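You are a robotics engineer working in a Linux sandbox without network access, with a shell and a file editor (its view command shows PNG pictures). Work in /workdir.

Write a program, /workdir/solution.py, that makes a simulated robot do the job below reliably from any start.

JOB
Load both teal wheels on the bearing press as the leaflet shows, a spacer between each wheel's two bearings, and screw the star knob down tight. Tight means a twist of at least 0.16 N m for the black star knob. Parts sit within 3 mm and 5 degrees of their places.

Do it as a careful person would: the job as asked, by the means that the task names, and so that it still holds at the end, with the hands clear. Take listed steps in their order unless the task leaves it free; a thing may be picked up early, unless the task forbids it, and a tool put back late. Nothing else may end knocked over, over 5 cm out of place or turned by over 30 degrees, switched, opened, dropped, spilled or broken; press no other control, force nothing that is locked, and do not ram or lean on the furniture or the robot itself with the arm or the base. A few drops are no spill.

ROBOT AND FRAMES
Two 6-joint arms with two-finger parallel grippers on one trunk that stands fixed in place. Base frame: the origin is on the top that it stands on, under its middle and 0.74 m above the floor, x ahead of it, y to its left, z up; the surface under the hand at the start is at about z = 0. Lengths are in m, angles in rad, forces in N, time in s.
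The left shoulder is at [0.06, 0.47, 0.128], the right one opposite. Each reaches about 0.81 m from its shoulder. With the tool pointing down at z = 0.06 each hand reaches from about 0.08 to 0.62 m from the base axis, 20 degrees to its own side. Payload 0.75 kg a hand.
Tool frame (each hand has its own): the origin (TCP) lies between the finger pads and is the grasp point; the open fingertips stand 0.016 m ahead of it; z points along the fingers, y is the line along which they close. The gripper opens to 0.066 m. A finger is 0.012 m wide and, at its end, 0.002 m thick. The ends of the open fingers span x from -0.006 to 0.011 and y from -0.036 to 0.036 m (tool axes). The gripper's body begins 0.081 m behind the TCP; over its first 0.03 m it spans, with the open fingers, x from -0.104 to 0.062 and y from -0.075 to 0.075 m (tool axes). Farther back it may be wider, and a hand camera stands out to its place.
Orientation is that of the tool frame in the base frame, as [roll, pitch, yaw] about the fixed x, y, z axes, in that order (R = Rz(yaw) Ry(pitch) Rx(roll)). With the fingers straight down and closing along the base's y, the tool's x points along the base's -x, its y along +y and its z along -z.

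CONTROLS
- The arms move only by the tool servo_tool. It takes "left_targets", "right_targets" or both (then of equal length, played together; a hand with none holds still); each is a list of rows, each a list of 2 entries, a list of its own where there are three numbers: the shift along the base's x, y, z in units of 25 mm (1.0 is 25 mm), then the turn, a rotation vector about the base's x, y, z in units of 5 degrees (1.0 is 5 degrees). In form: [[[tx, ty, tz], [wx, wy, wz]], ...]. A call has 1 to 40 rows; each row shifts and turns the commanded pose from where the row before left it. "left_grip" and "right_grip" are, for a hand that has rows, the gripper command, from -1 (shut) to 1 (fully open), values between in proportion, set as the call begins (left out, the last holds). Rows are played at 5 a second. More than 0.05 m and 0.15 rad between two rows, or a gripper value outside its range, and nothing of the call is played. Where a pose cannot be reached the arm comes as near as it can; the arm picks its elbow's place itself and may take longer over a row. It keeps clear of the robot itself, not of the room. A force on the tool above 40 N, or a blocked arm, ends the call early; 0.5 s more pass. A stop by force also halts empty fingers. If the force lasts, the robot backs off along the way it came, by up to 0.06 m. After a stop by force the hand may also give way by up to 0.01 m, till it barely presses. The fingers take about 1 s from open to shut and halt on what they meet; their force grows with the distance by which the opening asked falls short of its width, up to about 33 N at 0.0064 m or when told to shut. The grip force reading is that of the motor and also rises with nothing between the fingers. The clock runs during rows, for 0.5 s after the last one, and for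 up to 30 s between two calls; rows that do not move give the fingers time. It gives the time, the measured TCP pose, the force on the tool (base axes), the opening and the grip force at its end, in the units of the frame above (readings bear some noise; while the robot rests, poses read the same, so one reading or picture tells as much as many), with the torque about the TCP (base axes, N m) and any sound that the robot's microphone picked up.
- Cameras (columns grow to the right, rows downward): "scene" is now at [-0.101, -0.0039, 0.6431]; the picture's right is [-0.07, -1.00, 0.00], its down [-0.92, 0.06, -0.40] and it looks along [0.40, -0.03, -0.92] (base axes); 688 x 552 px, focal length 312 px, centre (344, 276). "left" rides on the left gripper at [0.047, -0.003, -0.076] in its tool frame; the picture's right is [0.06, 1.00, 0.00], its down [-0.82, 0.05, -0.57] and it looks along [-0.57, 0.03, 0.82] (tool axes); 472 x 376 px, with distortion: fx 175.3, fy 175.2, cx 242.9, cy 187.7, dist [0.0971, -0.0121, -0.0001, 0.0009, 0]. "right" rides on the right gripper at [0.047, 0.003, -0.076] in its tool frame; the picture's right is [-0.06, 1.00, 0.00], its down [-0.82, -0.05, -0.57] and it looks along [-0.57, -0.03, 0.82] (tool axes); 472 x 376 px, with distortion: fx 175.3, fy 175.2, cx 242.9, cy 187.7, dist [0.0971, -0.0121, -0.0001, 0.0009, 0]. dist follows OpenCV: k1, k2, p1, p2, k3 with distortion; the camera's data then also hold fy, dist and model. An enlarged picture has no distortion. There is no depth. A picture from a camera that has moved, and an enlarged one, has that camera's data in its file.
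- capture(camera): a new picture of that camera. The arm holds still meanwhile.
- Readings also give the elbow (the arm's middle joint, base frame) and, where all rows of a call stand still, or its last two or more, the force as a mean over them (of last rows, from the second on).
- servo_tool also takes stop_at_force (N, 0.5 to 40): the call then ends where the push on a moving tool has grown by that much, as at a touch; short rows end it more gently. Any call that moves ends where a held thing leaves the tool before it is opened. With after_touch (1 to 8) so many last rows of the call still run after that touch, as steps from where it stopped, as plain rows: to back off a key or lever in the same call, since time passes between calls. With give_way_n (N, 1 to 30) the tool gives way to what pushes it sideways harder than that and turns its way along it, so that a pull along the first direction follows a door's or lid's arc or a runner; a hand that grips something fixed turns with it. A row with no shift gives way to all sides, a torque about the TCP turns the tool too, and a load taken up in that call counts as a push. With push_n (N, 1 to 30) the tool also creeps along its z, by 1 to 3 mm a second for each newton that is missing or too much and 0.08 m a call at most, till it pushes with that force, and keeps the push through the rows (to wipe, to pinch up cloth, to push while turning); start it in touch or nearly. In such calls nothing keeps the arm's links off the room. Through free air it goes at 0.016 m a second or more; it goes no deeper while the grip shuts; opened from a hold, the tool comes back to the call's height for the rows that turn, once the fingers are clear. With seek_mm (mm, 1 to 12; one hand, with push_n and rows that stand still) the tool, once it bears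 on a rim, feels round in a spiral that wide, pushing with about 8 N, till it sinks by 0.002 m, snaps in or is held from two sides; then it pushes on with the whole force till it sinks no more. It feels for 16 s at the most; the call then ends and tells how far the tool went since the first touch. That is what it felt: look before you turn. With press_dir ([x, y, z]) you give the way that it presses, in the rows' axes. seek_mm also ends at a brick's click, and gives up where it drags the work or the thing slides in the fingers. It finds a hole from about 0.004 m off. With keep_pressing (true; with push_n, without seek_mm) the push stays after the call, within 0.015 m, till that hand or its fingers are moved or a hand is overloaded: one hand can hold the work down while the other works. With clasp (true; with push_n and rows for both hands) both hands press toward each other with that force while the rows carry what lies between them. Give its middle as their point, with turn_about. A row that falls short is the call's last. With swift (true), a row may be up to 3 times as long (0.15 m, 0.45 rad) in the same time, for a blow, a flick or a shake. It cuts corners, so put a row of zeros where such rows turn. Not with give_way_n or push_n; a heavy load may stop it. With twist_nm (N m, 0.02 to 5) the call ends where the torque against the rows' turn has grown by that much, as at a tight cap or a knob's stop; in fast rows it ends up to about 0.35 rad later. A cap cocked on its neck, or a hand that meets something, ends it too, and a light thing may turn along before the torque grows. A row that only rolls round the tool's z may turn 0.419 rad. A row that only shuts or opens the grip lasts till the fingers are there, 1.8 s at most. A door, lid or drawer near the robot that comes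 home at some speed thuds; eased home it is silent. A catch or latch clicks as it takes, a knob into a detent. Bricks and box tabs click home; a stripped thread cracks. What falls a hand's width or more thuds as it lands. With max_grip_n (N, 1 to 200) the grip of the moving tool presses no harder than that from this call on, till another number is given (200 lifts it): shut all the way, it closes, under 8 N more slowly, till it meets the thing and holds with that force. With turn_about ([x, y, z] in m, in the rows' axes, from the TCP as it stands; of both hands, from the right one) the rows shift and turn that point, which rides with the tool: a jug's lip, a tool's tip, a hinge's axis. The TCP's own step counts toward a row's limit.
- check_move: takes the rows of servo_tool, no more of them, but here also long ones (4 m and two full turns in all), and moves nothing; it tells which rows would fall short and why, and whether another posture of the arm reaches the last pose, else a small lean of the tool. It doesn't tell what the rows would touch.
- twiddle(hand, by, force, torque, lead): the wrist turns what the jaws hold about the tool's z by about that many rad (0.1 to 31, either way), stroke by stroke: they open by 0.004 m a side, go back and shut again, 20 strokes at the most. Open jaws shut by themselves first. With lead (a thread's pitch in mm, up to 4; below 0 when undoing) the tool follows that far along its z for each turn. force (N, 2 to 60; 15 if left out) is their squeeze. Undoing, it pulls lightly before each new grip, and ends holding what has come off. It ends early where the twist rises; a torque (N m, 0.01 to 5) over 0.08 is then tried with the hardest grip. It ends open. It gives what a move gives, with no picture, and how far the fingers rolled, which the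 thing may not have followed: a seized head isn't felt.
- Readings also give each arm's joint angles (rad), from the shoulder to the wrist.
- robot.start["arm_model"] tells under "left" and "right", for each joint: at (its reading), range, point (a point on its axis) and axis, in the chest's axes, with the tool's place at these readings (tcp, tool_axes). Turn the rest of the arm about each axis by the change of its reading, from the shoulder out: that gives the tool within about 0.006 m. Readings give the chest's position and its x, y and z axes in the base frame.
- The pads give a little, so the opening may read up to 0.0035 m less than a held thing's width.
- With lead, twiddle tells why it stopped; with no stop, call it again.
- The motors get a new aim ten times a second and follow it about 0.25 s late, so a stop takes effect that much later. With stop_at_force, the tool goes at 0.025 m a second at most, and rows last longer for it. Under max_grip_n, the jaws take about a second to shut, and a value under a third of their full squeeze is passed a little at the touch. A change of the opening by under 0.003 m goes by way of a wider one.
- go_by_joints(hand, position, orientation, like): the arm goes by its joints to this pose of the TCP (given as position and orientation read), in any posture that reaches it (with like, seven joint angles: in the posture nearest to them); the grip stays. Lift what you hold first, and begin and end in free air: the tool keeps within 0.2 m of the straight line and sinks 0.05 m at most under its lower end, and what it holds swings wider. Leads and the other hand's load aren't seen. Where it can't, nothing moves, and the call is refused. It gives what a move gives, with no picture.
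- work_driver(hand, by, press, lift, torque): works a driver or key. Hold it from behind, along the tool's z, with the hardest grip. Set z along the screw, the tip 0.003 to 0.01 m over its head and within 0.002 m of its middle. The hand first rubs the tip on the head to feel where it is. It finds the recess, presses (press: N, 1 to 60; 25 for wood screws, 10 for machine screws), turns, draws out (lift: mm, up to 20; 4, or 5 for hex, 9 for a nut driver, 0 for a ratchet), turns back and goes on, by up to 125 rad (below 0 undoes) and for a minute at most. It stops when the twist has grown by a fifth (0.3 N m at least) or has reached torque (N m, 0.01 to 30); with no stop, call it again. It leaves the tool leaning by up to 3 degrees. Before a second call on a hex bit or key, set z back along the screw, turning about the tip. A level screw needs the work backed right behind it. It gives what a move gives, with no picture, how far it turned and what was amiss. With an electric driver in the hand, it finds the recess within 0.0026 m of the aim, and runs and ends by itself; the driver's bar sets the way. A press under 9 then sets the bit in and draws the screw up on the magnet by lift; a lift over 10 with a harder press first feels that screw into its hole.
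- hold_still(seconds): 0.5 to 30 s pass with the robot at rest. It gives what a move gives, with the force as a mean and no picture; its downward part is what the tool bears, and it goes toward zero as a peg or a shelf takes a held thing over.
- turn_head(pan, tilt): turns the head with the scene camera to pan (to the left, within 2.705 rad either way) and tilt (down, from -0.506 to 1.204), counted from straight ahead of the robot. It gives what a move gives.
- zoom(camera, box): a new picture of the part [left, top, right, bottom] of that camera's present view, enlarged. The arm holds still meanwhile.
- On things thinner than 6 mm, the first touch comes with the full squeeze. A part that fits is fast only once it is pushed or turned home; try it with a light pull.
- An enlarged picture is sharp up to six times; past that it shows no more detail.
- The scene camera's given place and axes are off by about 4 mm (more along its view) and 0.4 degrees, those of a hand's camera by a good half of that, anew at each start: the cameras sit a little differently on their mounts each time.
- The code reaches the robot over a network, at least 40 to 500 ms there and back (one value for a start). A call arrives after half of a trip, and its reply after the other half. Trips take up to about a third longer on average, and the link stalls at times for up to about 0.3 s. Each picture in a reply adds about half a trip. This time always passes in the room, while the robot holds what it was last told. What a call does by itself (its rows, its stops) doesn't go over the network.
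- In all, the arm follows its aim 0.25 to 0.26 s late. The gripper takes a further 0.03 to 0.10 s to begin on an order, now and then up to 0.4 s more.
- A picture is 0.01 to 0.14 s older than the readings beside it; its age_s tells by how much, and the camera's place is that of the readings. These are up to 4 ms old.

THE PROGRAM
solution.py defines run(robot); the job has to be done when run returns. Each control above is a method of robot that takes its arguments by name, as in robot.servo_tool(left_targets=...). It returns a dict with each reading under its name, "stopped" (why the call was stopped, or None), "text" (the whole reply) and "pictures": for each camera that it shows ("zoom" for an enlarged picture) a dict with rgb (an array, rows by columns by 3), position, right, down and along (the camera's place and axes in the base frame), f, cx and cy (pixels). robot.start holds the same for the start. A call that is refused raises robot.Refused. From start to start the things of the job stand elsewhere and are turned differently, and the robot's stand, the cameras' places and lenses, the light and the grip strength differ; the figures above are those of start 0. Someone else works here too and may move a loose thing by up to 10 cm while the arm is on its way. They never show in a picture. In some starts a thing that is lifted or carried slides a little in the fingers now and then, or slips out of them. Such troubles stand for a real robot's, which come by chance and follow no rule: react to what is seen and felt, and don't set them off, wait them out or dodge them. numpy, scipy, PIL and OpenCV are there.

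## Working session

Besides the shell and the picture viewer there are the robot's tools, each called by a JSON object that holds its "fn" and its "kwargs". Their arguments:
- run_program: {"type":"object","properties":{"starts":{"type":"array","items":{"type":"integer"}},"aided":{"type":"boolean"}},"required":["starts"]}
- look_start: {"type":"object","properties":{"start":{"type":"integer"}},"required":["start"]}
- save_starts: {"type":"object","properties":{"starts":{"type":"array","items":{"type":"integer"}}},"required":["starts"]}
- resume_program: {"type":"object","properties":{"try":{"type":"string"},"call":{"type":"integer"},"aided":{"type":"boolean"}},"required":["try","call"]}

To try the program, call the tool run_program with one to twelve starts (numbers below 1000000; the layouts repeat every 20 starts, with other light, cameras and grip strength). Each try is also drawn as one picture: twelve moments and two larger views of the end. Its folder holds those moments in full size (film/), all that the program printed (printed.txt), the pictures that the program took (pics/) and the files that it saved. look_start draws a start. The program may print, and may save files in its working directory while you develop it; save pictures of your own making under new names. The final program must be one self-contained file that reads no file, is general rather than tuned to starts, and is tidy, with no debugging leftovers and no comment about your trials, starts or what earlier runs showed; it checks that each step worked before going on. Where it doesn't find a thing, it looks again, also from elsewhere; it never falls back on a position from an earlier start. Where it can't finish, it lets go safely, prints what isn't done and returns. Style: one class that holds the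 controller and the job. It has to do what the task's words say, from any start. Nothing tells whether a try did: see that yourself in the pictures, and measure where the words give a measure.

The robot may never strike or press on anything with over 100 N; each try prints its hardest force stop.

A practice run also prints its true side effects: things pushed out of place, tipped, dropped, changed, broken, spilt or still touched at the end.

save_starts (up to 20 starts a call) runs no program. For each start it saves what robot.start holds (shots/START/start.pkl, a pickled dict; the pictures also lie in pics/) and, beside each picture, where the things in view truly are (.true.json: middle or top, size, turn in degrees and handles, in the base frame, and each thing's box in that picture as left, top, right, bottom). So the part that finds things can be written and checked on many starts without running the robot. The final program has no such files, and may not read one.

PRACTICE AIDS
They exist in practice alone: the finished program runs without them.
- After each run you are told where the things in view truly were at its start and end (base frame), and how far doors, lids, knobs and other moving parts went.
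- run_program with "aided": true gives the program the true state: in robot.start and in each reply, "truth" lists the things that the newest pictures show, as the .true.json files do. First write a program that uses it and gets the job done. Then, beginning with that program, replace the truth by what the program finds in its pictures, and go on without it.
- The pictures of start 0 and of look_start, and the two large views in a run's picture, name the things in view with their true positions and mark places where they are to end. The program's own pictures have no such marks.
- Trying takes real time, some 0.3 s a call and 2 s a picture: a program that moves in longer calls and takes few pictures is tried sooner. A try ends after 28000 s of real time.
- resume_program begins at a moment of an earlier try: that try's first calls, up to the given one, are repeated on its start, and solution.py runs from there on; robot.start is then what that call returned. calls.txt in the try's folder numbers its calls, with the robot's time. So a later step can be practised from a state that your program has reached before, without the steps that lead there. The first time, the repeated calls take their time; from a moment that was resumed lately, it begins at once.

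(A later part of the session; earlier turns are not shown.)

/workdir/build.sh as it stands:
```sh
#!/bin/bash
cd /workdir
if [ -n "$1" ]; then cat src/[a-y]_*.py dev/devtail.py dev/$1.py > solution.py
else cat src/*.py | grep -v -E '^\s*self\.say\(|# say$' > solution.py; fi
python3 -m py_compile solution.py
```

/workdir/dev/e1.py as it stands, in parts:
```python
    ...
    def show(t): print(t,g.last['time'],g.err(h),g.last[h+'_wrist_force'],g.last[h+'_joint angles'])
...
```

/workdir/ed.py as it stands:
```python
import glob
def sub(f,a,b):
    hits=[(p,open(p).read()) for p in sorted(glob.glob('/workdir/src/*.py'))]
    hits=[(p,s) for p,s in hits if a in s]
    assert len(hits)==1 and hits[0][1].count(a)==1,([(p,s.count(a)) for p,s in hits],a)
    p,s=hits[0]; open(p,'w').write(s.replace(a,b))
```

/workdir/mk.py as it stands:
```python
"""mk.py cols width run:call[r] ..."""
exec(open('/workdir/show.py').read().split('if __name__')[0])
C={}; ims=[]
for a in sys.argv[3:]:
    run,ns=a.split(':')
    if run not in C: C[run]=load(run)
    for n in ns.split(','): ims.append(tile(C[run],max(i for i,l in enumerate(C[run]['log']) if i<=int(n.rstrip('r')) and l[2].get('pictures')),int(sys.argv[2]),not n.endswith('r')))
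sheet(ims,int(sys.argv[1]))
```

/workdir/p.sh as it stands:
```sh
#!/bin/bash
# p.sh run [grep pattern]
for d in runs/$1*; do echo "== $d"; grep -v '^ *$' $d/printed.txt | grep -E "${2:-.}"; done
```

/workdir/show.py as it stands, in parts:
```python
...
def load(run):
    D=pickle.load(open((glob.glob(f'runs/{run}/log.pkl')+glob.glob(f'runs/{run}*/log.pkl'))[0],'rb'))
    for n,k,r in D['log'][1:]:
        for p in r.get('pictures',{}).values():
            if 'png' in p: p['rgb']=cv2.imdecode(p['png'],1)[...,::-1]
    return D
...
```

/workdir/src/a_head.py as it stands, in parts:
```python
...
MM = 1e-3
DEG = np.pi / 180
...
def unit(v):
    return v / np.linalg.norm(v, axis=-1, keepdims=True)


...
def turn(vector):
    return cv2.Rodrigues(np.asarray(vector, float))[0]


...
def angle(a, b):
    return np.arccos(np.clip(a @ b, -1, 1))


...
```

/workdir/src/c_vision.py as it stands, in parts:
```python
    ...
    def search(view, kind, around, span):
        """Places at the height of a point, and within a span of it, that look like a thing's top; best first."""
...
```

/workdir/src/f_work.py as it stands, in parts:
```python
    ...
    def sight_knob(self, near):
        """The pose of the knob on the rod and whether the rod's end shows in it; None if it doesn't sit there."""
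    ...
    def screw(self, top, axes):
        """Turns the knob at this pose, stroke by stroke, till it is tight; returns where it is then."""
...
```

```bash
cd /workdir; ./p.sh 046 'TROUBLE|SET DOWN|FOUND|entered (-|[0-4]\.)|end/face|stroke|wobble|--- knob|seek|proud|STOP' | cut -c1-150; python3 t38.py 046; cp m.png m1.png; python3 t40.py 046 >/dev/null; python3 -c "
import cv2,numpy as np
cv2.imwrite('m.png',cv2.resize(np.hstack([cv2.imread('m1.png'),cv2.imread('m.png')]),None,fx=.8,fy=.8,interpolation=cv2.INTER_AREA))"
```

```text
== runs/046_start213
[346 636s] TROUBLE the drift doesn't show where it should be
[383 696s] --- knob right [ 279.18 -343.44   32.  ] tilt [-1.1  -0.26]
[407 756s] seek [ 0.9  0.8 -1.7] sunk 2.1 found at [  2.32   0.64 -13.86]
[417 787s]   end/face 0.112561084 0.15042686
[424 807s] stroke [-1.61 -0.35 -0.23] [1.7, 3.5, 11.9] 0.05 34.3
[426 817s]   wobble [1.05 0.41 0.03]
[435 841s] stroke [-3.23 -0.25 -1.14] [-2.2, -6.8, 0.3] 0.06 35.1
[437 851s]   wobble [ 2.17 -0.32  0.07]
[444 873s] stroke [-3.57  0.89 -3.12] [-3.1, -6.6, 0.4] 0.08 34.0
[446 883s]   wobble [ 2.81 -2.28  0.11]
[452 903s] stroke [-3.9   1.4  -6.09] [-1.0, 0.5, -0.5] 0.02 34.3
[454 913s]   wobble [ 2.11 -5.76  0.25]
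[461 937s] stroke [-4.74  3.2  -8.08] [-2.9, -10.6, -4.0] 0.12 35.6
[463 947s]   wobble [ -1.81 -10.36   0.69]
  [474] STOP servo_tool stopped in row 24 (right hand): the held thing left the tool; the comm
[475 976s] stroke [-22.46   8.87   2.52] [0.6, 1.3, 2.5] -0.04 0.0
[477 983s]   wobble [ 0.32  0.99 -0.41]
[482 994s] TROUBLE the knob doesn't show where it should be
[494 1012s]   end/face 0.6752594 0.19839625
[502 1033s] stroke [-1.94  0.25 -5.21] [-1.2, -6.1, -0.4] 0.07 35.4
[504 1044s]   wobble [ 2.27 -0.79  0.05]
[510 1063s] stroke [-1.5   0.42 -5.11] [-0.3, -4.7, 1.1] 0.21 35.0
[512 1074s]   wobble [ 2.72 -3.29  0.11]
  [518] STOP servo_tool stopped in row 3 (right hand): the torque grew by the amount asked; th
[529 1094s] stroke [ 0.57 -0.71 -0.13] [0.1, -0.5, 0.4] 0.58 34.2
[536 1107s]   end/face 0.7393859 0.2137857
== runs/046_start221
  [370] STOP servo_tool stopped in row 8 (right hand): the force on the tool changed by as muc
[391 762s] --- knob right [ 287.86 -341.05   32.  ] tilt [-1.44 -0.34]
  [416] STOP servo_tool stopped in row 5 (right hand): it sank and bears again, or is held fro
[416 822s] seek [ 1.5  1.6 -1.4] sunk 3.3 found at [  2.9   -1.14 -12.74]
[426 855s]   end/face 0.13550189 0.17004402
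[434 876s] stroke [-1.3   0.2  -2.23] [0.6, -1.3, 4.5] 0.05 34.2
[436 886s]   wobble [-0.81  0.28  0.02]
[443 906s] stroke [-1.38  0.04 -3.64] [3.0, 5.2, 8.1] 0.09 34.4
[445 916s]   wobble [-1.17  1.09  0.07]
[452 938s] stroke [ 0.51 -0.98 -1.49] [1.8, 3.3, 6.6] 0.1 35.5
[454 948s]   wobble [-0.71  2.6   0.17]
[458 963s] stroke [ 1.2  -2.69 -1.61] [1.1, 2.4, 7.3] 0.07 34.1
[460 973s]   wobble [1.48 4.49 0.35]
[467 993s] stroke [-0.12 -2.81 -5.46] [-2.3, -7.6, 0.0] 0.02 35.2
[469 1004s]   wobble [5.78 5.13 0.72]
  [475] STOP servo_tool stopped in row 26 (right hand): the torque grew by the amount asked; t
[565 1121s] stroke [ -1.31  -2.61 -13.67] [-0.5, 1.3, -3.0] 0.05 33.4
[580 1164s] stroke [-2.13  0.51 -4.73] [-3.2, -9.0, 0.0] 0.01 34.2
[582 1174s]   wobble [ 1.39 -0.54 -0.02]
  [593] STOP servo_tool stopped in row 12 (right hand): the torque grew by the amount asked; t
[597 1201s] stroke [-1.59 -0.32 -3.86] [-1.3, -6.3, -5.5] 0.34 34.9
[604 1216s]   end/face 0.44202816 0.1756361
== runs/046_start6416
[420 762s] --- knob right [ 271.83 -292.85   32.  ] tilt [-0.84  0.22]
[440 796s] SET DOWN [360.  30.  28.] lean 27
  [446] STOP servo_tool stopped in row 12 (right hand): the force on the tool changed by as mu
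[448 836s] --- knob left [360.  30.  28.] tilt [0. 0.]
[483 929s] seek [ 0.3 -0.7 -1.9] sunk 0.8 found at [  1.26  -0.32 -15.17]
[493 960s]   end/face 0.153597 0.19659992
[501 982s] stroke [ 2.23 -1.01 -1.14] [0.7, -0.3, 1.4] 0.04 34.2
[503 993s]   wobble [-0.05  0.32 -0.  ]
[511 1013s] stroke [ 2.26 -0.82 -4.6 ] [4.1, -5.4, 2.6] 0.05 34.8
[513 1023s]   wobble [ 0.1   0.64 -0.01]
[519 1038s] stroke [ 2.56 -1.45 -2.58] [5.3, -11.2, 8.6] 0.06 36.1
[521 1048s]   wobble [ 0.59  1.04 -0.02]
[529 1069s] stroke [ 1.42 -1.25 -2.69] [1.7, -4.2, 5.2] 0.07 34.8
[531 1079s]   wobble [ 1.88  1.37 -0.02]
[535 1093s] stroke [ 0.75 -1.02 -2.72] [3.1, -8.3, 8.5] 0.07 34.9
[537 1103s]   wobble [3.85 0.2  0.04]
[544 1124s] stroke [ 0.35 -0.51 -6.3 ] [2.7, -6.9, 4.7] 0.07 35.2
[546 1134s]   wobble [ 6.08 -2.88  0.31]
  [552] STOP servo_tool stopped in row 10 (left hand): the held thing left the tool; the comma
[553 1146s] stroke [-8.81 -3.52 -1.6 ] [2.7, -5.1, 5.0] 0.04 0.2
[568 1176s] TROUBLE the knob isn't between the fingers
[584 1212s]   end/face 0.14556676 0.16948794
[592 1233s] stroke [ 2.63  0.14 -1.7 ] [-1.6, 4.8, -0.4] 0.02 34.9
[594 1243s]   wobble [-0.63  0.8   0.01]
  [601] STOP servo_tool stopped in row 24 (left hand): the torque grew by the amount asked; th
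[604 1264s] stroke [ 2.01  1.85 -1.3 ] [0.3, -0.6, 1.1] 0.28 34.5
[607 1274s]   wobble [ 0.33 -1.1  -0.04]
[611 1280s]   end/face 0.19093639 0.16001214
[611 1280s] TROUBLE the knob is tight, but hasn't come down to its place
[626 1316s]   end/face 0.18205203 0.1652966
  [632] STOP servo_tool stopped in row 3 (left hand): the torque grew by the amount asked; the
[636 1331s] stroke [-1.49 -1.57  0.38] [-1.7, 3.6, -2.6] 0.38 34.8
[643 1342s]   end/face 0.16654041 0.15180802
[643 1342s] TROUBLE the knob is tight, but hasn't come down to its place
[659 1380s]   end/face 0.3011358 0.1812495
  [667] STOP servo_tool stopped in row 2 (left hand): the torque grew by the amount asked; the
[669 1398s] stroke [-1.06 -1.27 -0.53] [-0.8, -1.9, -0.2] 0.39 35.1
[676 1410s]   end/face 0.3138466 0.19357675
== runs/046_start9187
[381 654s] --- knob right [ 318.99 -362.82   32.  ] tilt [-1.43  0.41]
[401 702s] seek [ 0.1 -0.2 -1.3] sunk 1.2 found at [  1.41   0.94 -14.78]
[411 732s]   end/face 0.10475034 0.16717267
[418 750s] stroke [-0.74 -0.11 -1.04] [-2.7, -5.3, -0.6] 0.03 34.2
[420 760s]   wobble [0.25 0.1  0.  ]
[424 773s] stroke [-0.91 -0.22 -1.88] [2.0, 3.2, 4.1] 0.0 35.3
[426 783s]   wobble [ 0.36 -0.23  0.01]
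[431 798s] stroke [-0.93 -0.1  -2.23] [-4.4, -9.2, -0.1] 0.04 35.1
[433 807s]   wobble [ 0.33 -0.57  0.01]
[440 827s] stroke [-0.94  0.07 -2.09] [-3.6, -8.7, -0.3] 0.04 33.9
[442 837s]   wobble [ 0.27 -0.83  0.02]
[446 849s] stroke [-1.86  0.63 -2.14] [-2.2, -5.2, 0.3] 0.03 34.4
[448 859s]   wobble [-0.4  -1.68  0.03]
[454 876s] stroke [-1.35  1.22 -2.29] [-3.4, -7.2, -0.2] 0.07 35.9
[456 886s]   wobble [-1.66 -1.88  0.06]
[460 901s] stroke [-0.55  1.86 -3.14] [8.7, 14.2, 10.4] 0.06 35.2
[462 911s]   wobble [-4.1  -1.59  0.15]
  [468] STOP servo_tool stopped in row 23 (right hand): the torque grew by the amount asked; t
[474 930s] stroke [ 0.32  1.97 -3.47] [-2.1, -7.5, -3.6] 0.35 34.3
[476 935s]   wobble [ 0.58  0.14 -0.09]
[482 949s]   end/face 0.4095451 0.18826544Traceback (most recent call last):
  File "/workdir/t40.py", line 27, in <module>
    A=np.array([r[3:6] for r in R]); G=A[A[:,2]>.55]; print(k,len(A),len(G),G.mean(0),G.std(0))
                                         ~^^^^^
IndexError: too many indices for array: array is 1-dimensional, but 2 were indexed
```

View /workdir/m.png

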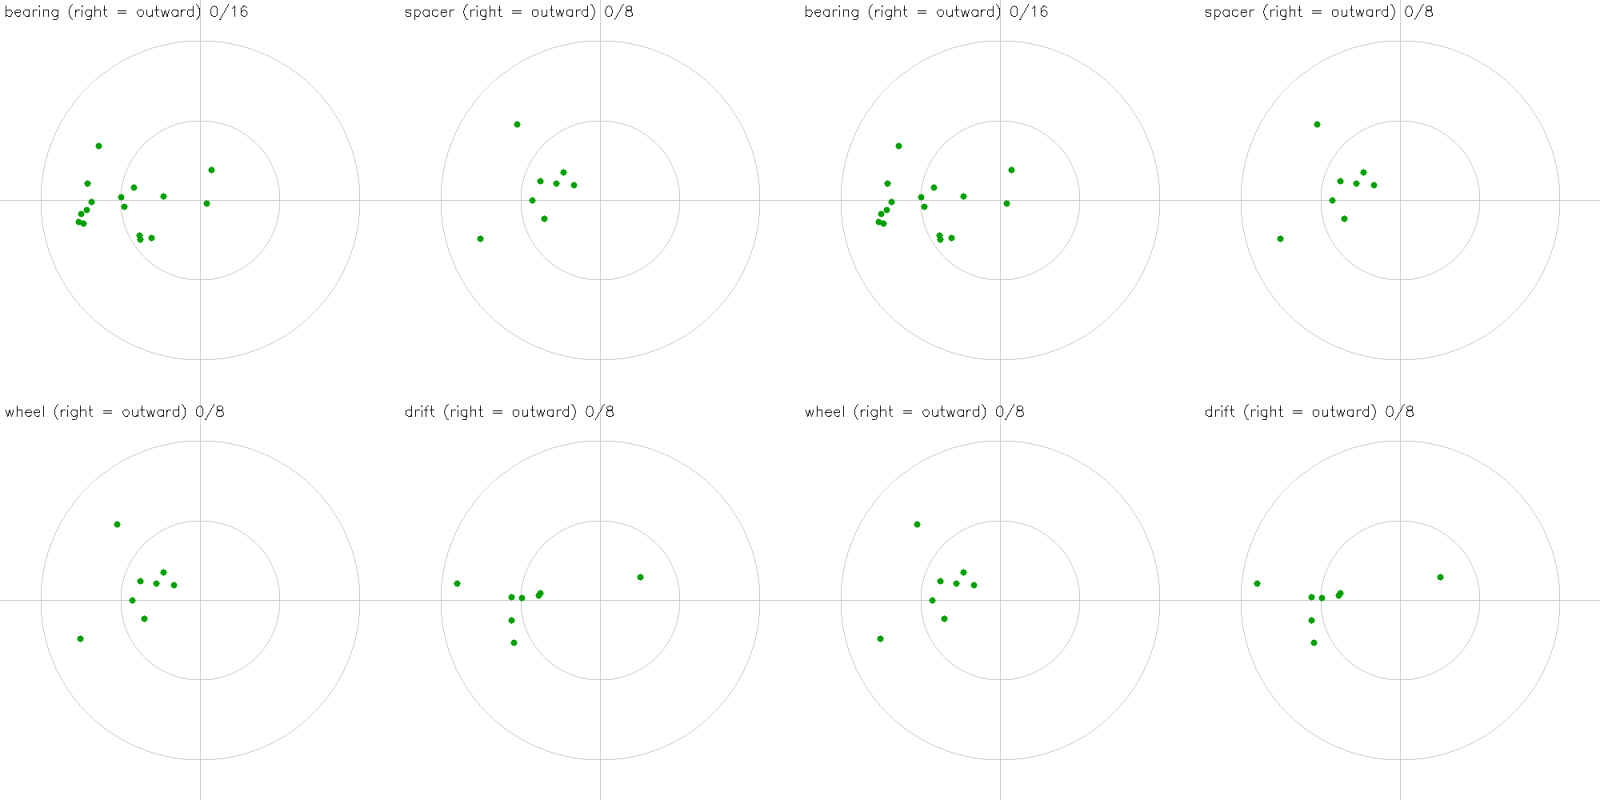

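```bash
cd /workdir && cat > patch46.py <<'E'
from ed import sub
sub('', '''np.linalg.lstsq(turn(axis * by) - np.eye(3), self''', '''np.linalg.lstsq(np.eye(3) - turn(-axis * by), self''')
sub('', '''        before = self.sight_knob(self.rod[self.hand]["tip"])
        if before:
            after = self.sight_knob(self.screw(*before[:2]))
            if not after or not after[2] and (before[0] - after[0])[2] < 5 * MM:
''', '''        rod = self.rod[self.hand]
        before = self.sight_knob(rod["tip"])
        if before:
            first = rod.setdefault("knob", before[0])
            after = self.sight_knob(self.screw(*before[:2]))
            if not after or not after[2] and (first - after[0])[2] < 5 * MM:
''')
E
python3 patch46.py; ./p.sh 046_start213 | sed -n '/^\[33[0-9]/,/--- knob/p' | cut -c1-150; ./p.sh 046_start213 'twist .*free' | cut -c1-100;  ./p.sh 046 'knob on rod'; python3 mk.py 4 400 046_start213:340,343,346,360 046_start6416:611,643,659,676; python3 - <<'E'
exec(open('/workdir/show.py').read().split('if __name__')[0])
import re
for r in ('213','221','6416','9187'):
    D=load('046_start'+r)
    print(r,[(i,l) for i,(n,k,x) in enumerate(D['log']) for l in x.get('text','').splitlines() if re.search('sound|heard|crack|thud|click',l)])
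# check the wobble algebra
axis=unit(np.array([.02,.05,-1])); true=unit(axis+[.01,-.02,0]); by=-4.2
after=turn(axis*by)@true
e=np.linalg.lstsq(np.eye(3)-turn(-axis*by),after-true,rcond=.1)[0]
print(angle(unit(axis+e),after)/DEG)
E
```

```text
[334 617s]   tip [-0.2  0.3] 0.68
[335 617s] on rod bearing [-0.72  0.8   1.51] 0.80 ray -1.6
[335 617s] --- drift left [371.36 100.67  26.  ] tilt [-1.69 -0.96]
[340 625s]   examine drift [365.91  99.64  30.12] tilt [-0.74  0.98] 0.80
[341 625s]   az -21 False
Step 10: the drift doesn't show where it should be.
[346 636s] TROUBLE the drift doesn't show where it should be
[355 643s] survey [246.  -21.   42.5] dr[437 139] kn[ 279 -343]
[355 643s] --- drift left [437.18 139.32  26.  ] tilt [-2.41 -0.7 ]
[359 655s]   examine drift [431.72 138.41  30.27] tilt [-1.17  0.63] 0.86
[360 655s]   az -13 False
[363 662s]   down [-1.33  0.28  0.7 ]
[366 666s] held [0.37 0.05 1.29] [1.82 0.09] 27.8
[370 674s]   tip [-1.4  0.2] 0.64
[373 680s]   tip [-1.3  0.8] 0.40 off part [ -0.09  -0.51 -22.66]
[375 683s]   tip [0.3 0.3] 0.49 off part [  0.18  -0.73 -23.07]
[376 686s] entered 10.4 aim [0. 0.]
[377 688s] release at 5.3 0
[382 696s]   tip [-0.3  0. ] 0.76
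[383 696s] on rod drift [-0.51  0.45 -0.08] 0.70 ray -1.8
[383 696s] --- knob right [ 279.18 -343.44   32.  ] tilt [-1.1  -0.26]
== runs/046_start213
[519 1084s]   twist 0.01 -1.788 free [0.07, 0.21]
[520 1085s]   twist 0.22 -1.788 free [0.07, 0.21]
[521 1086s]   twist 0.25 -1.755 free [0.07, 0.21]
[522 1087s]   twist 0.27 -1.734 free [0.07, 0.21]
[523 1088s]   twist 0.32 -1.708 free [0.07, 0.21]
[524 1089s]   twist 0.34 -1.679 free [0.07, 0.21]
[525 1090s]   twist 0.32 -1.645 free [0.07, 0.21]
[526 1091s]   twist 0.32 -1.617 free [0.07, 0.21]
[527 1092s]   twist 0.31 -1.589 free [0.07, 0.21]
[528 1094s]   twist 0.38 -1.556 free [0.07, 0.21]
[529 1094s]   twist 0.58 -1.555 free [0.07, 0.21]
== runs/046_start213
[417 787s] knob on rod [ 1.85  1.34 15.89] 0.65
[494 1012s] knob on rod [1.53 1.35 9.47] 0.61
[536 1107s] knob on rod [3.13 0.15 8.2 ] 0.58
== runs/046_start221
[426 855s] knob on rod [ 1.4   1.57 14.17] 0.69
[604 1216s] knob on rod [0.73 1.28 7.88] 0.68
== runs/046_start6416
[493 960s] knob on rod [ 0.06 -0.6  16.72] 0.63
[584 1212s] knob on rod [-0.37 -0.86 11.96] 0.75
[611 1280s] knob on rod [-0.42 -1.1  10.96] 0.68
[626 1316s] knob on rod [-0.25 -1.02 10.78] 0.73
[643 1342s] knob on rod [-0.63 -0.96 10.65] 0.73
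[659 1380s] knob on rod [-0.1   0.02  9.2 ] 0.64
[676 1410s] knob on rod [-0.44 -0.6  10.24] 0.63
== runs/046_start9187
[411 732s] knob on rod [ 1.37  0.21 15.81] 0.65
[482 949s] knob on rod [1.25 0.36 9.05] 0.70
213 []
221 []
6416 []
9187 []
0.0003201685324211356
```

View /workdir/m.png

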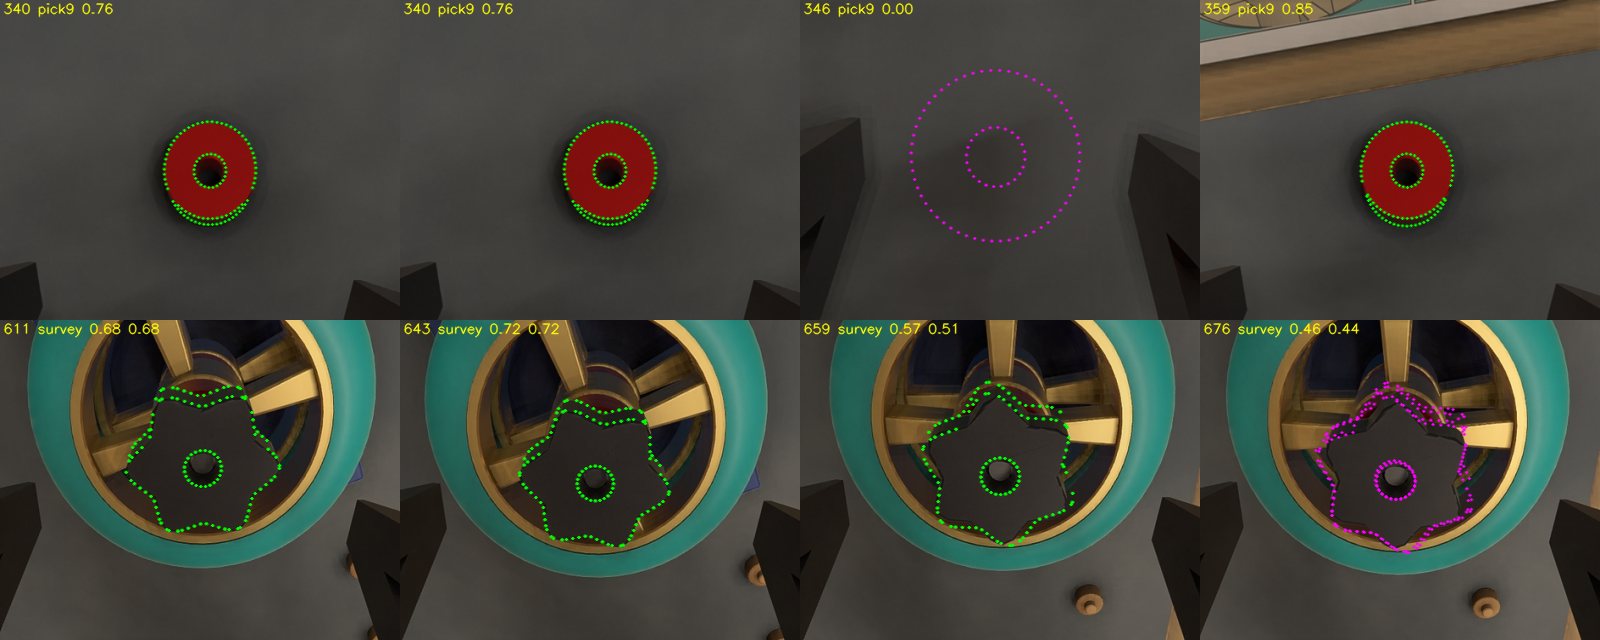

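```bash
cd /workdir && ./build.sh x8; rm -rf runs/045*/pics
```

```text
(no output)
```

{"fn": "run_program", "kwargs": {"starts": [253,249,251,255]}}

```text
start 253: the program ran to its end; ended at 927 s after 525 calls; force stops 0; side effects: none; picture: runs/047_start253/film.png
truly, at the start (base frame, m): bearing press middle [0.251, -0.02, 0.071], turned -90.0 degrees; blue sealed bearing middle [0.206, 0.11, 0.026], turned -90.0 degrees; bearing spacer middle [0.206, 0.23, 0.027], turned -90.0 degrees; teal stunt wheel middle [0.331, 0.19, 0.042], turned -90.0 degrees; blue sealed bearing middle [0.206, 0.17, 0.026], turned -90.0 degrees; red press drift middle [0.371, 0.102, 0.019], turned 171.0 degrees; blue sealed bearing middle [0.206, -0.15, 0.026], turned -90.0 degrees; bearing spacer middle [0.206, -0.27, 0.027], turned -90.0 degrees; teal stunt wheel middle [0.331, -0.23, 0.042], turned -90.0 degrees; blue sealed bearing middle [0.206, -0.21, 0.026], turned -90.0 degrees; red press drift middle [0.128, -0.148, 0.007], turned 29.0 degrees; black star knob middle [0.281, -0.34, 0.026], turned -90.0 degrees; wheel press kit board middle [0.311, -0.02, 0.018], turned -90.0 degrees; wheel press leaflet middle [0.586, 0.007, 0.133], turned -90.0 degrees
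truly, at the end (base frame, m): bearing press middle [0.252, -0.021, 0.071], turned -91.0 degrees; blue sealed bearing middle [0.252, -0.021, 0.1], turned -91.0 degrees; bearing spacer middle [0.252, -0.022, 0.092], turned -95.0 degrees; teal stunt wheel middle [0.252, -0.021, 0.092], turned 157.0 degrees; blue sealed bearing middle [0.252, -0.021, 0.062], turned -98.0 degrees; red press drift middle [0.252, -0.021, 0.111], turned 141.0 degrees; blue sealed bearing middle [0.252, -0.021, 0.083], turned -95.0 degrees; teal stunt wheel middle [0.252, -0.022, 0.054], turned -53.0 degrees; blue sealed bearing middle [0.252, -0.021, 0.045], turned -86.0 degrees; red press drift middle [0.252, -0.022, 0.073], turned 15.0 degrees; black star knob middle [0.252, -0.021, 0.127], turned -25.0 degrees; lube dropper middle [0.326, 0.51, 0.039], turned 90.0 degrees; threadlock dropper middle [0.326, -0.56, 0.039], turned 90.0 degrees; teal stunt peg middle [0.416, 0.51, 0.025], turned 90.0 degrees; paste pot middle [0.226, 0.515, 0.021], turned -100.0 degrees; purple stunt peg middle [0.416, -0.56, 0.025], turned 90.0 degrees
s]   end/face 0.3111148 0.16827583
Both wheels are loaded and the knob is tight.
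[525 927s] END 11

start 249: the program ran to its end; ended at 1316 s after 760 calls; force stops 0; side effects: none; picture: runs/047_start249/film.png
truly, at the start (base frame, m): bearing press middle [0.276, 0.004, 0.071], turned 112.0 degrees; blue sealed bearing middle [0.244, 0.129, 0.026], turned -89.0 degrees; bearing spacer middle [0.242, 0.249, 0.027], turned -89.0 degrees; teal stunt wheel middle [0.367, 0.211, 0.042], turned -89.0 degrees; blue sealed bearing middle [0.243, 0.189, 0.026], turned -89.0 degrees; red press drift middle [0.405, 0.087, 0.019], turned -179.0 degrees; blue sealed bearing middle [0.249, -0.131, 0.026], turned -89.0 degrees; bearing spacer middle [0.251, -0.251, 0.027], turned -89.0 degrees; teal stunt wheel middle [0.375, -0.209, 0.042], turned -89.0 degrees; blue sealed bearing middle [0.25, -0.191, 0.026], turned -89.0 degrees; red press drift middle [0.189, -0.244, 0.015], turned -87.0 degrees; black star knob middle [0.327, -0.32, 0.026], turned -89.0 degrees; wheel press kit board middle [0.351, 0.001, 0.018], turned -89.0 degrees; wheel press leaflet middle [0.626, 0.03, 0.133], turned -90.0 degrees; grease pot middle [0.276, -0.505, 0.023], turned -100.0 degrees; threadlock dropper middle [0.376, -0.51, 0.039], turned 90.0 degrees
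truly, at the end (base frame, m): bearing press middle [0.272, -0.001, 0.071], turned 108.0 degrees; blue sealed bearing middle [0.272, -0.001, 0.083], turned -39.0 degrees; bearing spacer middle [0.272, -0.001, 0.054], turned -100.0 degrees; teal stunt wheel middle [0.272, -0.001, 0.054], turned -134.0 degrees; blue sealed bearing middle [0.272, -0.001, 0.045], turned -111.0 degrees; red press drift middle [0.272, -0.002, 0.111], turned -136.0 degrees; blue sealed bearing middle [0.272, -0.001, 0.1], turned -96.0 degrees; teal stunt wheel middle [0.272, -0.001, 0.092], turned -56.0 degrees; blue sealed bearing middle [0.272, -0.001, 0.062], turned -76.0 degrees; black star knob middle [0.27, 0.021, 0.117], turned 14.0 degrees; lube dropper middle [0.376, 0.56, 0.039], turned 90.0 degrees; threadlock dropper middle [0.376, -0.51, 0.039], turned 90.0 degrees; grease pot middle [0.276, -0.505, 0.023], turned -100.0 degrees; paste pot middle [0.276, 0.565, 0.021], turned -100.0 degrees; teal stunt peg middle [0.466, 0.56, 0.025], turned 90.0 degrees; purple stunt peg middle [0.466, -0.51, 0.025], turned 90.0 degrees
t where it was
Not done: knob still to be put on, and the knob to be tightened.
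[760 1316s] END 10

start 251: the program ran to its end; ended at 1095 s after 554 calls; force stops 0; side effects: none; picture: runs/047_start251/film.png
truly, at the start (base frame, m): bearing press middle [0.29, 0.014, 0.071], turned -91.0 degrees; blue sealed bearing middle [0.247, 0.145, 0.026], turned -91.0 degrees; bearing spacer middle [0.248, 0.265, 0.027], turned -91.0 degrees; teal stunt wheel middle [0.373, 0.223, 0.042], turned -91.0 degrees; blue sealed bearing middle [0.247, 0.205, 0.026], turned -91.0 degrees; red press drift middle [0.403, 0.082, 0.019], turned -14.0 degrees; blue sealed bearing middle [0.244, -0.115, 0.026], turned -91.0 degrees; bearing spacer middle [0.242, -0.235, 0.027], turned -91.0 degrees; teal stunt wheel middle [0.368, -0.197, 0.042], turned -91.0 degrees; blue sealed bearing middle [0.243, -0.175, 0.026], turned -91.0 degrees; red press drift middle [0.201, -0.33, 0.019], turned 20.0 degrees; black star knob middle [0.315, -0.325, 0.022], turned 90.0 degrees; wheel press kit board middle [0.35, 0.013, 0.018], turned -91.0 degrees; wheel press leaflet middle [0.637, -0.026, 0.133], turned -90.0 degrees; lube dropper middle [0.376, 0.51, 0.039], turned 90.0 degrees; paste pot middle [0.276, 0.515, 0.021], turned -100.0 degrees
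truly, at the end (base frame, m): bearing press middle [0.29, 0.014, 0.071], turned -91.0 degrees; blue sealed bearing middle [0.29, 0.014, 0.083], turned -100.0 degrees; bearing spacer middle [0.29, 0.014, 0.054], turned -99.0 degrees; teal stunt wheel middle [0.29, 0.014, 0.054], turned -124.0 degrees; blue sealed bearing middle [0.29, 0.014, 0.045], turned -101.0 degrees; red press drift middle [0.29, 0.014, 0.111], turned 47.0 degrees; blue sealed bearing middle [0.29, 0.014, 0.1], turned -91.0 degrees; teal stunt wheel middle [0.29, 0.014, 0.092], turned -54.0 degrees; blue sealed bearing middle [0.29, 0.014, 0.062], turned -74.0 degrees; red press drift middle [0.29, 0.014, 0.073], turned 84.0 degrees; black star knob middle [0.29, 0.014, 0.127], turned -146.0 degrees; lube dropper middle [0.376, 0.51, 0.039], turned 90.0 degrees; paste pot middle [0.276, 0.515, 0.021], turned -100.0 degrees; threadlock dropper middle [0.376, -0.56, 0.039], turned 90.0 degrees; grease pot middle [0.276, -0.555, 0.023], turned -100.0 degrees; teal stunt peg middle [0.466, 0.51, 0.025], turned 90.0 degrees
   end/face 0.28555885 0.17409098
Both wheels are loaded and the knob is tight.
[554 1095s] END 11

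start 255: the program ran to its end; ended at 864 s after 474 calls; force stops 0; side effects: none; picture: runs/047_start255/film.png
truly, at the start (base frame, m): bearing press middle [0.239, 0.015, 0.071], turned -91.0 degrees; blue sealed bearing middle [0.196, 0.146, 0.026], turned -91.0 degrees; bearing spacer middle [0.197, 0.266, 0.027], turned -91.0 degrees; teal stunt wheel middle [0.322, 0.224, 0.042], turned -91.0 degrees; blue sealed bearing middle [0.197, 0.206, 0.026], turned -91.0 degrees; red press drift middle [0.266, 0.324, 0.019], turned -57.0 degrees; blue sealed bearing middle [0.192, -0.114, 0.026], turned -91.0 degrees; teal stunt wheel middle [0.316, -0.196, 0.042], turned -91.0 degrees; blue sealed bearing middle [0.191, -0.174, 0.026], turned -91.0 degrees; red press drift middle [0.332, -0.106, 0.019], turned 84.0 degrees; black star knob middle [0.265, -0.305, 0.026], turned -91.0 degrees; wheel press kit board middle [0.299, 0.014, 0.018], turned -91.0 degrees; wheel press leaflet middle [0.588, -0.007, 0.133], turned -90.0 degrees; lube dropper middle [0.326, 0.51, 0.039], turned 90.0 degrees
truly, at the end (base frame, m): bearing press middle [0.239, 0.015, 0.071], turned -91.0 degrees; bearing spacer middle [0.239, 0.015, 0.054], turned -128.0 degrees; teal stunt wheel middle [0.239, 0.015, 0.054], turned -128.0 degrees; blue sealed bearing middle [0.239, 0.015, 0.045], turned -107.0 degrees; red press drift middle [0.239, 0.015, 0.073], turned -124.0 degrees; teal stunt wheel middle [0.239, 0.015, 0.092], turned -43.0 degrees; red press drift middle [0.239, 0.015, 0.111], turned 54.0 degrees; black star knob middle [0.239, 0.015, 0.127], turned -10.0 degrees; lube dropper middle [0.326, 0.51, 0.039], turned 90.0 degrees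; teal stunt peg middle [0.416, 0.51, 0.025], turned 90.0 degrees; paste pot middle [0.226, 0.515, 0.021], turned -100.0 degrees; threadlock dropper middle [0.326, -0.56, 0.039], turned 90.0 degrees; purple stunt peg middle [0.416, -0.56, 0.025], turned 90.0 degrees; teal stunt peg middle [0.476, 0.52, 0.025], turned 90.0 degrees; grease pot middle [0.226, -0.555, 0.023], turned -100.0 degrees; purple stunt peg middle [0.476, -0.555, 0.025], turned 90.0 degrees
58s]   end/face 0.278777 0.1439474
Both wheels are loaded and the knob is tight.
[474 864s] END 11
```

```bash
cd /workdir && ./p.sh 047_start25 'TROUBLE|SET DOWN|FOUND|entered (-|[0-4]\.)|end/face|stroke|wobble|--- knob|seek|proud|STOP' | cut -c1-150; ./p.sh 047_start249 'TROUBLE|entered (-|[0-4]\.)' | head -3; ./p.sh 047_start249 | sed -n '/--- knob/,$p' | cut -c1-170 | head -120
```

```text
== runs/047_start251
[398 675s] --- knob right [ 306.27 -332.7    32.  ] tilt [  0.68 -14.18]
[421 713s] SET DOWN [135. -60.  16.] lean 27
  [426] STOP servo_tool stopped in row 13 (right hand): the force on the tool changed by as mu
[428 733s] --- knob left [135. -60.  16.] tilt [ 0. -0.]
  [470] STOP servo_tool stopped in row 5 (left hand): it sank and bears again, or is held from
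[470 840s] seek [ 0.2 -2.1 -1.9] sunk 5.7 found at [  2.84  -0.62 -10.35]
[480 870s]   end/face 0.1623549 0.19158347
[487 888s] stroke [ 0.55  0.24 -1.75] [5.4, -11.0, 10.3] 0.07 34.2
[489 898s]   wobble [-0.1  -1.36 -0.06]
[493 910s] stroke [0.81 1.14 0.25] [3.0, -3.6, 5.0] 0.08 35.0
[495 921s]   wobble [ 0.17 -0.04  0.  ]
[499 933s] stroke [-1.25  0.13 -1.32] [-0.3, -0.7, 3.4] 0.06 35.4
[501 943s]   wobble [-0.04  0.09  0.  ]
[506 957s] stroke [-0.23  0.66 -1.54] [-0.9, 4.2, -0.9] 0.03 33.8
[508 968s]   wobble [-0.25  0.18 -0.  ]
[514 984s] stroke [-0.38  0.38 -1.96] [-1.0, 2.8, 0.9] 0.06 35.1
[516 994s]   wobble [-0.14  0.23  0.  ]
[521 1009s] stroke [0.26 1.07 0.05] [-2.2, 4.2, 0.2] 0.03 34.1
[523 1019s]   wobble [-0.02 -0.13 -0.  ]
[527 1031s] stroke [ 0.41  0.45 -1.28] [3.4, -5.2, 5.9] 0.08 35.0
[529 1042s]   wobble [ 0.45 -0.2  -0.  ]
  [537] STOP servo_tool stopped in row 26 (left hand): the torque grew by the amount asked; th
[543 1064s] stroke [-0.21  1.35 -1.87] [5.0, -10.7, 7.9] 0.36 35.4
[546 1074s]   wobble [-0.51  1.32  0.05]
[550 1079s]   end/face 0.28555885 0.17409098
== runs/047_start253
  [282] STOP servo_tool stopped in row 8 (left hand): the held thing left the tool; the comman
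[282 443s] TROUBLE the arm was stopped on its way
[300 461s] FOUND {'kind': 'wheel', 'place': array([0.23, 0.07, 0.06]), 'axes': array([[-0.97, -0.23, -0.06],
[412 629s] --- knob right [ 279.9 -341.    32. ] tilt [-0.72 -0.22]
[450 701s] seek [ 0.  -0.2 -0.9] sunk 2.6 found at [ -0.49   1.16 -13.4 ]
[460 730s]   end/face 0.10578553 0.15648766
[468 749s] stroke [-1.83 -0.04 -3.16] [-0.1, 2.3, 2.5] 0.05 33.8
[470 759s]   wobble [-0.26 -0.98 -0.04]
[476 773s] stroke [-1.78 -0.15 -1.74] [1.4, 3.5, 5.0] 0.07 34.9
[478 783s]   wobble [ 0.   -0.14 -0.  ]
[484 797s] stroke [-1.27  0.06 -1.64] [2.6, 6.4, 6.8] 0.05 35.4
[486 807s]   wobble [0.31 0.09 0.01]
[490 819s] stroke [-0.6  -0.86 -1.19] [-1.0, -2.3, 1.6] 0.03 34.0
[492 829s]   wobble [-0.1  -0.37 -0.01]
[496 841s] stroke [-0.82 -0.35 -0.53] [0.0, -0.5, 0.4] 0.04 35.4
[498 850s]   wobble [-0.16  0.18 -0.  ]
[503 864s] stroke [-0.47 -0.7  -2.67] [1.7, 0.9, 3.8] 0.04 35.4
[505 874s]   wobble [-0.07  0.01 -0.  ]
[509 886s] stroke [-0.38 -0.7  -2.01] [1.9, 1.1, 3.2] 0.05 34.0
[511 895s]   wobble [-0.06 -0.13 -0.  ]
  [515] STOP servo_tool stopped in row 26 (right hand): the torque grew by the amount asked; t
[517 907s] stroke [-1.23 -0.71 -0.12] [2.5, 3.9, 2.8] 0.31 35.0
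[520 917s]   wobble [-0.48 -1.27 -0.  ]
[524 922s]   end/face 0.3111148 0.16827583
== runs/047_start255
[367 578s] --- knob right [ 264.38 -303.98   32.  ] tilt [-1.39 -0.43]
  [389] STOP servo_tool stopped in row 5 (right hand): it sank and bears again, or is held fro
[389 627s] seek [ 1.7  1.6 -4. ] sunk 6.2 found at [ 2.69  0.08 -9.83]
[399 657s]   end/face 0.108984776 0.15769504
[407 677s] stroke [ 0.42 -0.47 -3.12] [2.1, 2.8, 3.4] 0.05 34.3
[409 686s]   wobble [0.81 0.79 0.01]
[413 698s] stroke [-2.43  0.32 -1.96] [-5.1, -11.2, 0.2] 0.07 35.1
[415 708s]   wobble [0.07 0.04 0.  ]
[421 722s] stroke [-1.11 -0.1  -3.91] [1.4, 3.4, 1.0] 0.07 35.2
[423 732s]   wobble [-0.05 -0.16 -0.01]
[427 744s] stroke [-0.35 -0.86 -1.08] [3.2, 4.0, 7.4] 0.03 34.2
[429 754s]   wobble [ 0.16 -0.01 -0.  ]
[433 766s] stroke [-0.63 -0.49  0.01] [-1.9, -5.8, -0.2] 0.04 35.6
[435 775s]   wobble [-0.32 -0.21 -0.01]
[439 787s] stroke [-1.77  0.44 -1.02] [5.8, 12.1, 10.2] 0.08 34.4
[441 797s]   wobble [0.14 0.23 0.01]
[447 813s] stroke [-0.76 -0.55 -2.03] [-0.1, -2.9, 1.2] 0.06 34.8
[449 823s]   wobble [-0.15  0.18  0.01]
  [453] STOP servo_tool stopped in row 26 (right hand): the torque grew by the amount asked; t
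[466 844s] stroke [-1.09 -0.6  -0.92] [1.8, 3.3, 1.2] 0.34 34.1
[469 854s]   wobble [-0.46 -1.24 -0.01]
[473 858s]   end/face 0.278777 0.1439474
== runs/047_start249
[204 349s] TROUBLE the bearing didn't come up
[430 749s] TROUBLE the knob isn't on the rod
[391 660s] --- knob right [ 323.08 -313.4    32.  ] tilt [-0.76 -0.54]
[397 670s]   examine knob [ 325.74 -318.86   34.61] tilt [3.13 0.47] 0.70
[398 670s]   az 332 False
[403 678s]   down [-0.99  1.4   0.61]
[406 682s] held [ 2.83 -0.05 -1.28] [2.44 0.47] 35.3
[411 691s]   tip [-2.3  1.7] 0.49
  [420] STOP servo_tool stopped in row 5 (right hand): it sank and bears again, or is held fro
[420 720s] seek [-5.  7. -6.] sunk 1.3 found at [ -0.03  -8.37 -14.69]
[430 749s]   examine knob [280.95   7.64 157.55] tilt [ 0.65 -1.67] 0.27
[430 749s] knob on rod [ 4.9   6.47 30.69] 0.27
Step 11: the knob isn't on the rod.
[430 749s] TROUBLE the knob isn't on the rod
[439 755s] survey [265.2   1.4  42.5] kn[ 477 -459]
[442 764s]   examine knob [280.1    4.68 151.96] tilt [5.21 2.19] 0.35
[442 764s] knob on rod [ 4.04  3.5  25.1 ] 0.35
[442 764s] --- knob right [ 477.73 -459.03   32.  ] tilt [ 26.45 -26.08]
[448 775s]   examine knob [ 465.24 -496.03   13.38] tilt [ 0.11 -1.1 ] 0.22
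[448 775s]   examine knob [ 462.59 -420.48   -0.77] tilt [-1.51 50.31] 0.86
[455 795s]   examine knob [ 461.43 -418.22    4.21] tilt [-17.43  42.93] 0.09
Step 11: the knob isn't where it was.
[455 795s] TROUBLE the knob isn't where it was
[466 810s] survey [265.3   1.1  42.5] 
[471 824s]   examine knob [280.28   4.79 149.22] tilt [32.5  1.1] 0.40
[471 824s] knob on rod [ 4.23  3.61 22.36] 0.40
[477 833s]   examine knob [256.91  -5.27  16.56] tilt [-1.17 -3.74] 0.32
[478 833s]   examine knob [279.48  -6.84  29.72] tilt [-1.45  1.89] 0.31
[479 833s]   examine knob [228.43 -63.76  13.77] tilt [-23.88 -32.08] 0.33
[480 833s]   examine knob [285.65 -43.18  53.77] tilt [  6.84 -35.84] 0.28
[481 833s]   examine knob [294.09  45.88  21.44] tilt [53.21 20.01] 0.65
[481 833s] FOUND {'kind': 'knob', 'place': array([0.29, 0.05, 0.02]), 'axes': array([[ 0.12, -0.35,  0.93],
       [ 0.04,  0.94,  0.35],
       [-0.99, -0.  ,  0.13]])}
[481 833s] --- knob left [297.03  54.8   21.44] tilt [53.21 20.01]
[485 845s]   examine knob [310.14  71.32  12.67] tilt [-25.14 -12.44] 0.47
[485 845s]   examine knob [298.03  56.25   9.  ] tilt [-23.49 -12.36] 0.67
[492 862s]   examine knob [301.84  73.3   -7.93] tilt [51.78 21.19] 0.41
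Step 11: the knob isn't where it was.
[492 862s] TROUBLE the knob isn't where it was
[503 876s] survey [265.3   1.1  42.5] 
[506 886s]   examine knob [281.08   7.5  157.36] tilt [ 0.83 -1.84] 0.30
[506 886s] knob on rod [ 5.02  6.32 30.5 ] 0.30
[512 896s]   examine knob [259.3   -3.09  -1.71] tilt [ 0.03 -1.18] 0.30
[513 896s]   examine knob [225.52 -49.49  41.92] tilt [-1.76 -6.06] 0.29
[514 896s]   examine knob [225.83 -21.8   30.94] tilt [1.65 4.57] 0.39
[515 896s]   examine knob [260.3  -85.18  34.58] tilt [  5.06 -31.87] 0.30
[519 900s]   examine knob [251.96  12.67 128.09] tilt [-5.45 54.24] 0.55
[520 900s]   examine knob [201.22 -30.04 120.63] tilt [0.69 1.6 ] 0.18
[521 900s]   examine knob [274.38  87.32 110.42] tilt [-1.78 -1.15] 0.12
[525 904s]   examine knob [267.47  -0.39  55.79] tilt [-1.81  1.67] 0.27
[526 904s]   examine knob [233.34 -67.28   5.41] tilt [2.34 2.43] 0.21
[527 904s]   examine knob [229.73 -18.25  41.17] tilt [-0.44  3.18] 0.27
[528 904s]   examine knob [262.86 -81.12  40.21] tilt [-13.18  -4.47] 0.26
[532 908s]   examine knob [328.16 -85.07  12.64] tilt [ 15.55 -13.75] 0.20
[610 1028s]   examine knob [132.27 467.29  55.76] tilt [-4.7  1.6] 0.16
[611 1028s]   examine knob [103.93 418.57  14.4 ] tilt [ 0.78 -5.18] 0.16
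[612 1028s]   examine knob [105.49 415.79  17.58] tilt [-0.44 -2.08] 0.17
Step 11: a knob is nowhere to be seen.
[620 1047s] TROUBLE a knob is nowhere to be seen
[630 1056s] survey [264.77   1.02  42.5 ] kn[ 484 -451]
[633 1064s]   examine knob [279.77   4.6  152.19] tilt [3.89 1.75] 0.32
[633 1064s] knob on rod [ 3.71  3.42 25.33] 0.32
[633 1064s] --- knob right [ 484.44 -451.33   32.  ] tilt [ 27.2  -25.26]
[639 1075s]   examine knob [ 463.78 -428.89   12.27] tilt [-1.45 52.93] 0.83
[647 1095s]   examine knob [ 460.64 -449.54   32.36] tilt [  3.6  -43.29] 0.40
[647 1095s]   examine knob [ 465.   -431.13   15.9 ] tilt [  0.62 -34.94] 0.66
[654 1114s]   examine knob [ 461.34 -419.99  -13.07] tilt [-1.5 52.9] 0.86
Step 11: the looks at the knob don't agree.
[655 1114s] TROUBLE the looks at the knob don't agree
[664 1120s] survey [265.2   1.4  42.5] kn[ 425 -462]
[668 1131s]   examine knob [276.59   5.54 135.76] tilt [1.14 1.83] 0.33
[668 1131s] knob on rod [0.54 4.36 8.9 ] 0.33
[668 1131s] --- knob right [ 425.2 -462.7   32. ] tilt [ 29.83 -29.26]
[674 1142s]   examine knob [ 396.72 -429.59   12.28] tilt [-0.88 50.09] 0.76
[681 1160s]   examine knob [ 396.81 -432.21   15.77] tilt [  0.97 -38.24] 0.66
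[688 1177s]   examine knob [ 399.8  -414.86  -19.21] tilt [-1.57 51.38] 0.81
Step 11: the looks at the knob don't agree.
[689 1177s] TROUBLE the looks at the knob don't agree
[698 1183s] survey [265.    1.   42.5] kn[ 480 -455]
[702 1194s]   examine knob [280.46   4.9  149.45] tilt [2.34 1.16] 0.34
[702 1194s] knob on rod [ 4.41  3.73 22.59] 0.34
[702 1194s] --- knob right [ 481.   -455.93   32.  ] tilt [ 23.52 -29.28]
[708 1205s]   examine knob [ 480.66 -430.66   18.19] tilt [-2.4  49.64] 0.65
[715 1225s]   examine knob [ 486.31 -427.47   19.88] tilt [  0.89 -41.55] 0.66
[722 1242s]   examine knob [ 485.28 -423.98   -3.94] tilt [ 6.8  43.36] 0.39
Step 11: the knob isn't where it was.
[722 1242s] TROUBLE the knob isn't where it was
[731 1249s] survey [265.3   1.1  42.5] 
[735 1260s]   examine knob [262.6   -3.59 135.43] tilt [-1.46  1.06] 0.29
[735 1260s] knob on rod [-13.46  -4.76   8.57] 0.29
[741 1270s]   examine knob [258.47  -3.6   21.99] tilt [ 1.71 -1.46] 0.30
[742 1270s]   examine knob [235.87 -50.91  10.79] tilt [0.75 4.1 ] 0.26
[743 1270s]   examine knob [258.35  -5.46  15.41] tilt [-3.14 -1.95] 0.32
[744 1270s]   examine knob [294.91 -62.24  31.79] tilt [ -1.24 -25.01] 0.31
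[745 1270s]   examine knob [294.89  46.91  14.07] tilt [53.16 19.99] 0.65
[745 1270s] FOUND {'kind': 'knob', 'place': array([0.29, 0.05, 0.01]), 'axes': array([[ 0.1 , -0.36,  0.93],
       [ 0.11,  0.93,  0.35],
       [-0.99,  0.07,  0.13]])}
[745 1270s] --- knob left [297.83  55.83  14.07] tilt [53.16 19.99]
[749 1282s]   examine knob [310.17  67.92  12.18] tilt [-22.05 -13.02] 0.45
[749 1282s]   examine knob [309.96  70.76  12.47] tilt [-22.52 -12.  ] 0.40
[749 1282s]   examine knob [327.94  43.15  14.22] tilt [-23.12 -10.84] 0.66
[756 1300s]   examine knob [316.76  15.74  27.03] tilt [-42.19 -33.6 ] 0.17
[756 1300s]   examine knob [315.92  19.76  -3.92] tilt [ 0.17 -0.04] 0.12
[756 1300s]   examine knob [325.87  19.68  25.61] tilt [26.72 26.63] 0.21
[756 1300s]   examine knob [311.5   31.51   5.68] tilt [40.19 26.  ] 0.25
Step 11: the knob isn't where it was.
[756 1300s] TROUBLE the knob isn't where it was
Not done: knob still to be put on, and the knob to be tightened.
[760 1316s] END 10
```

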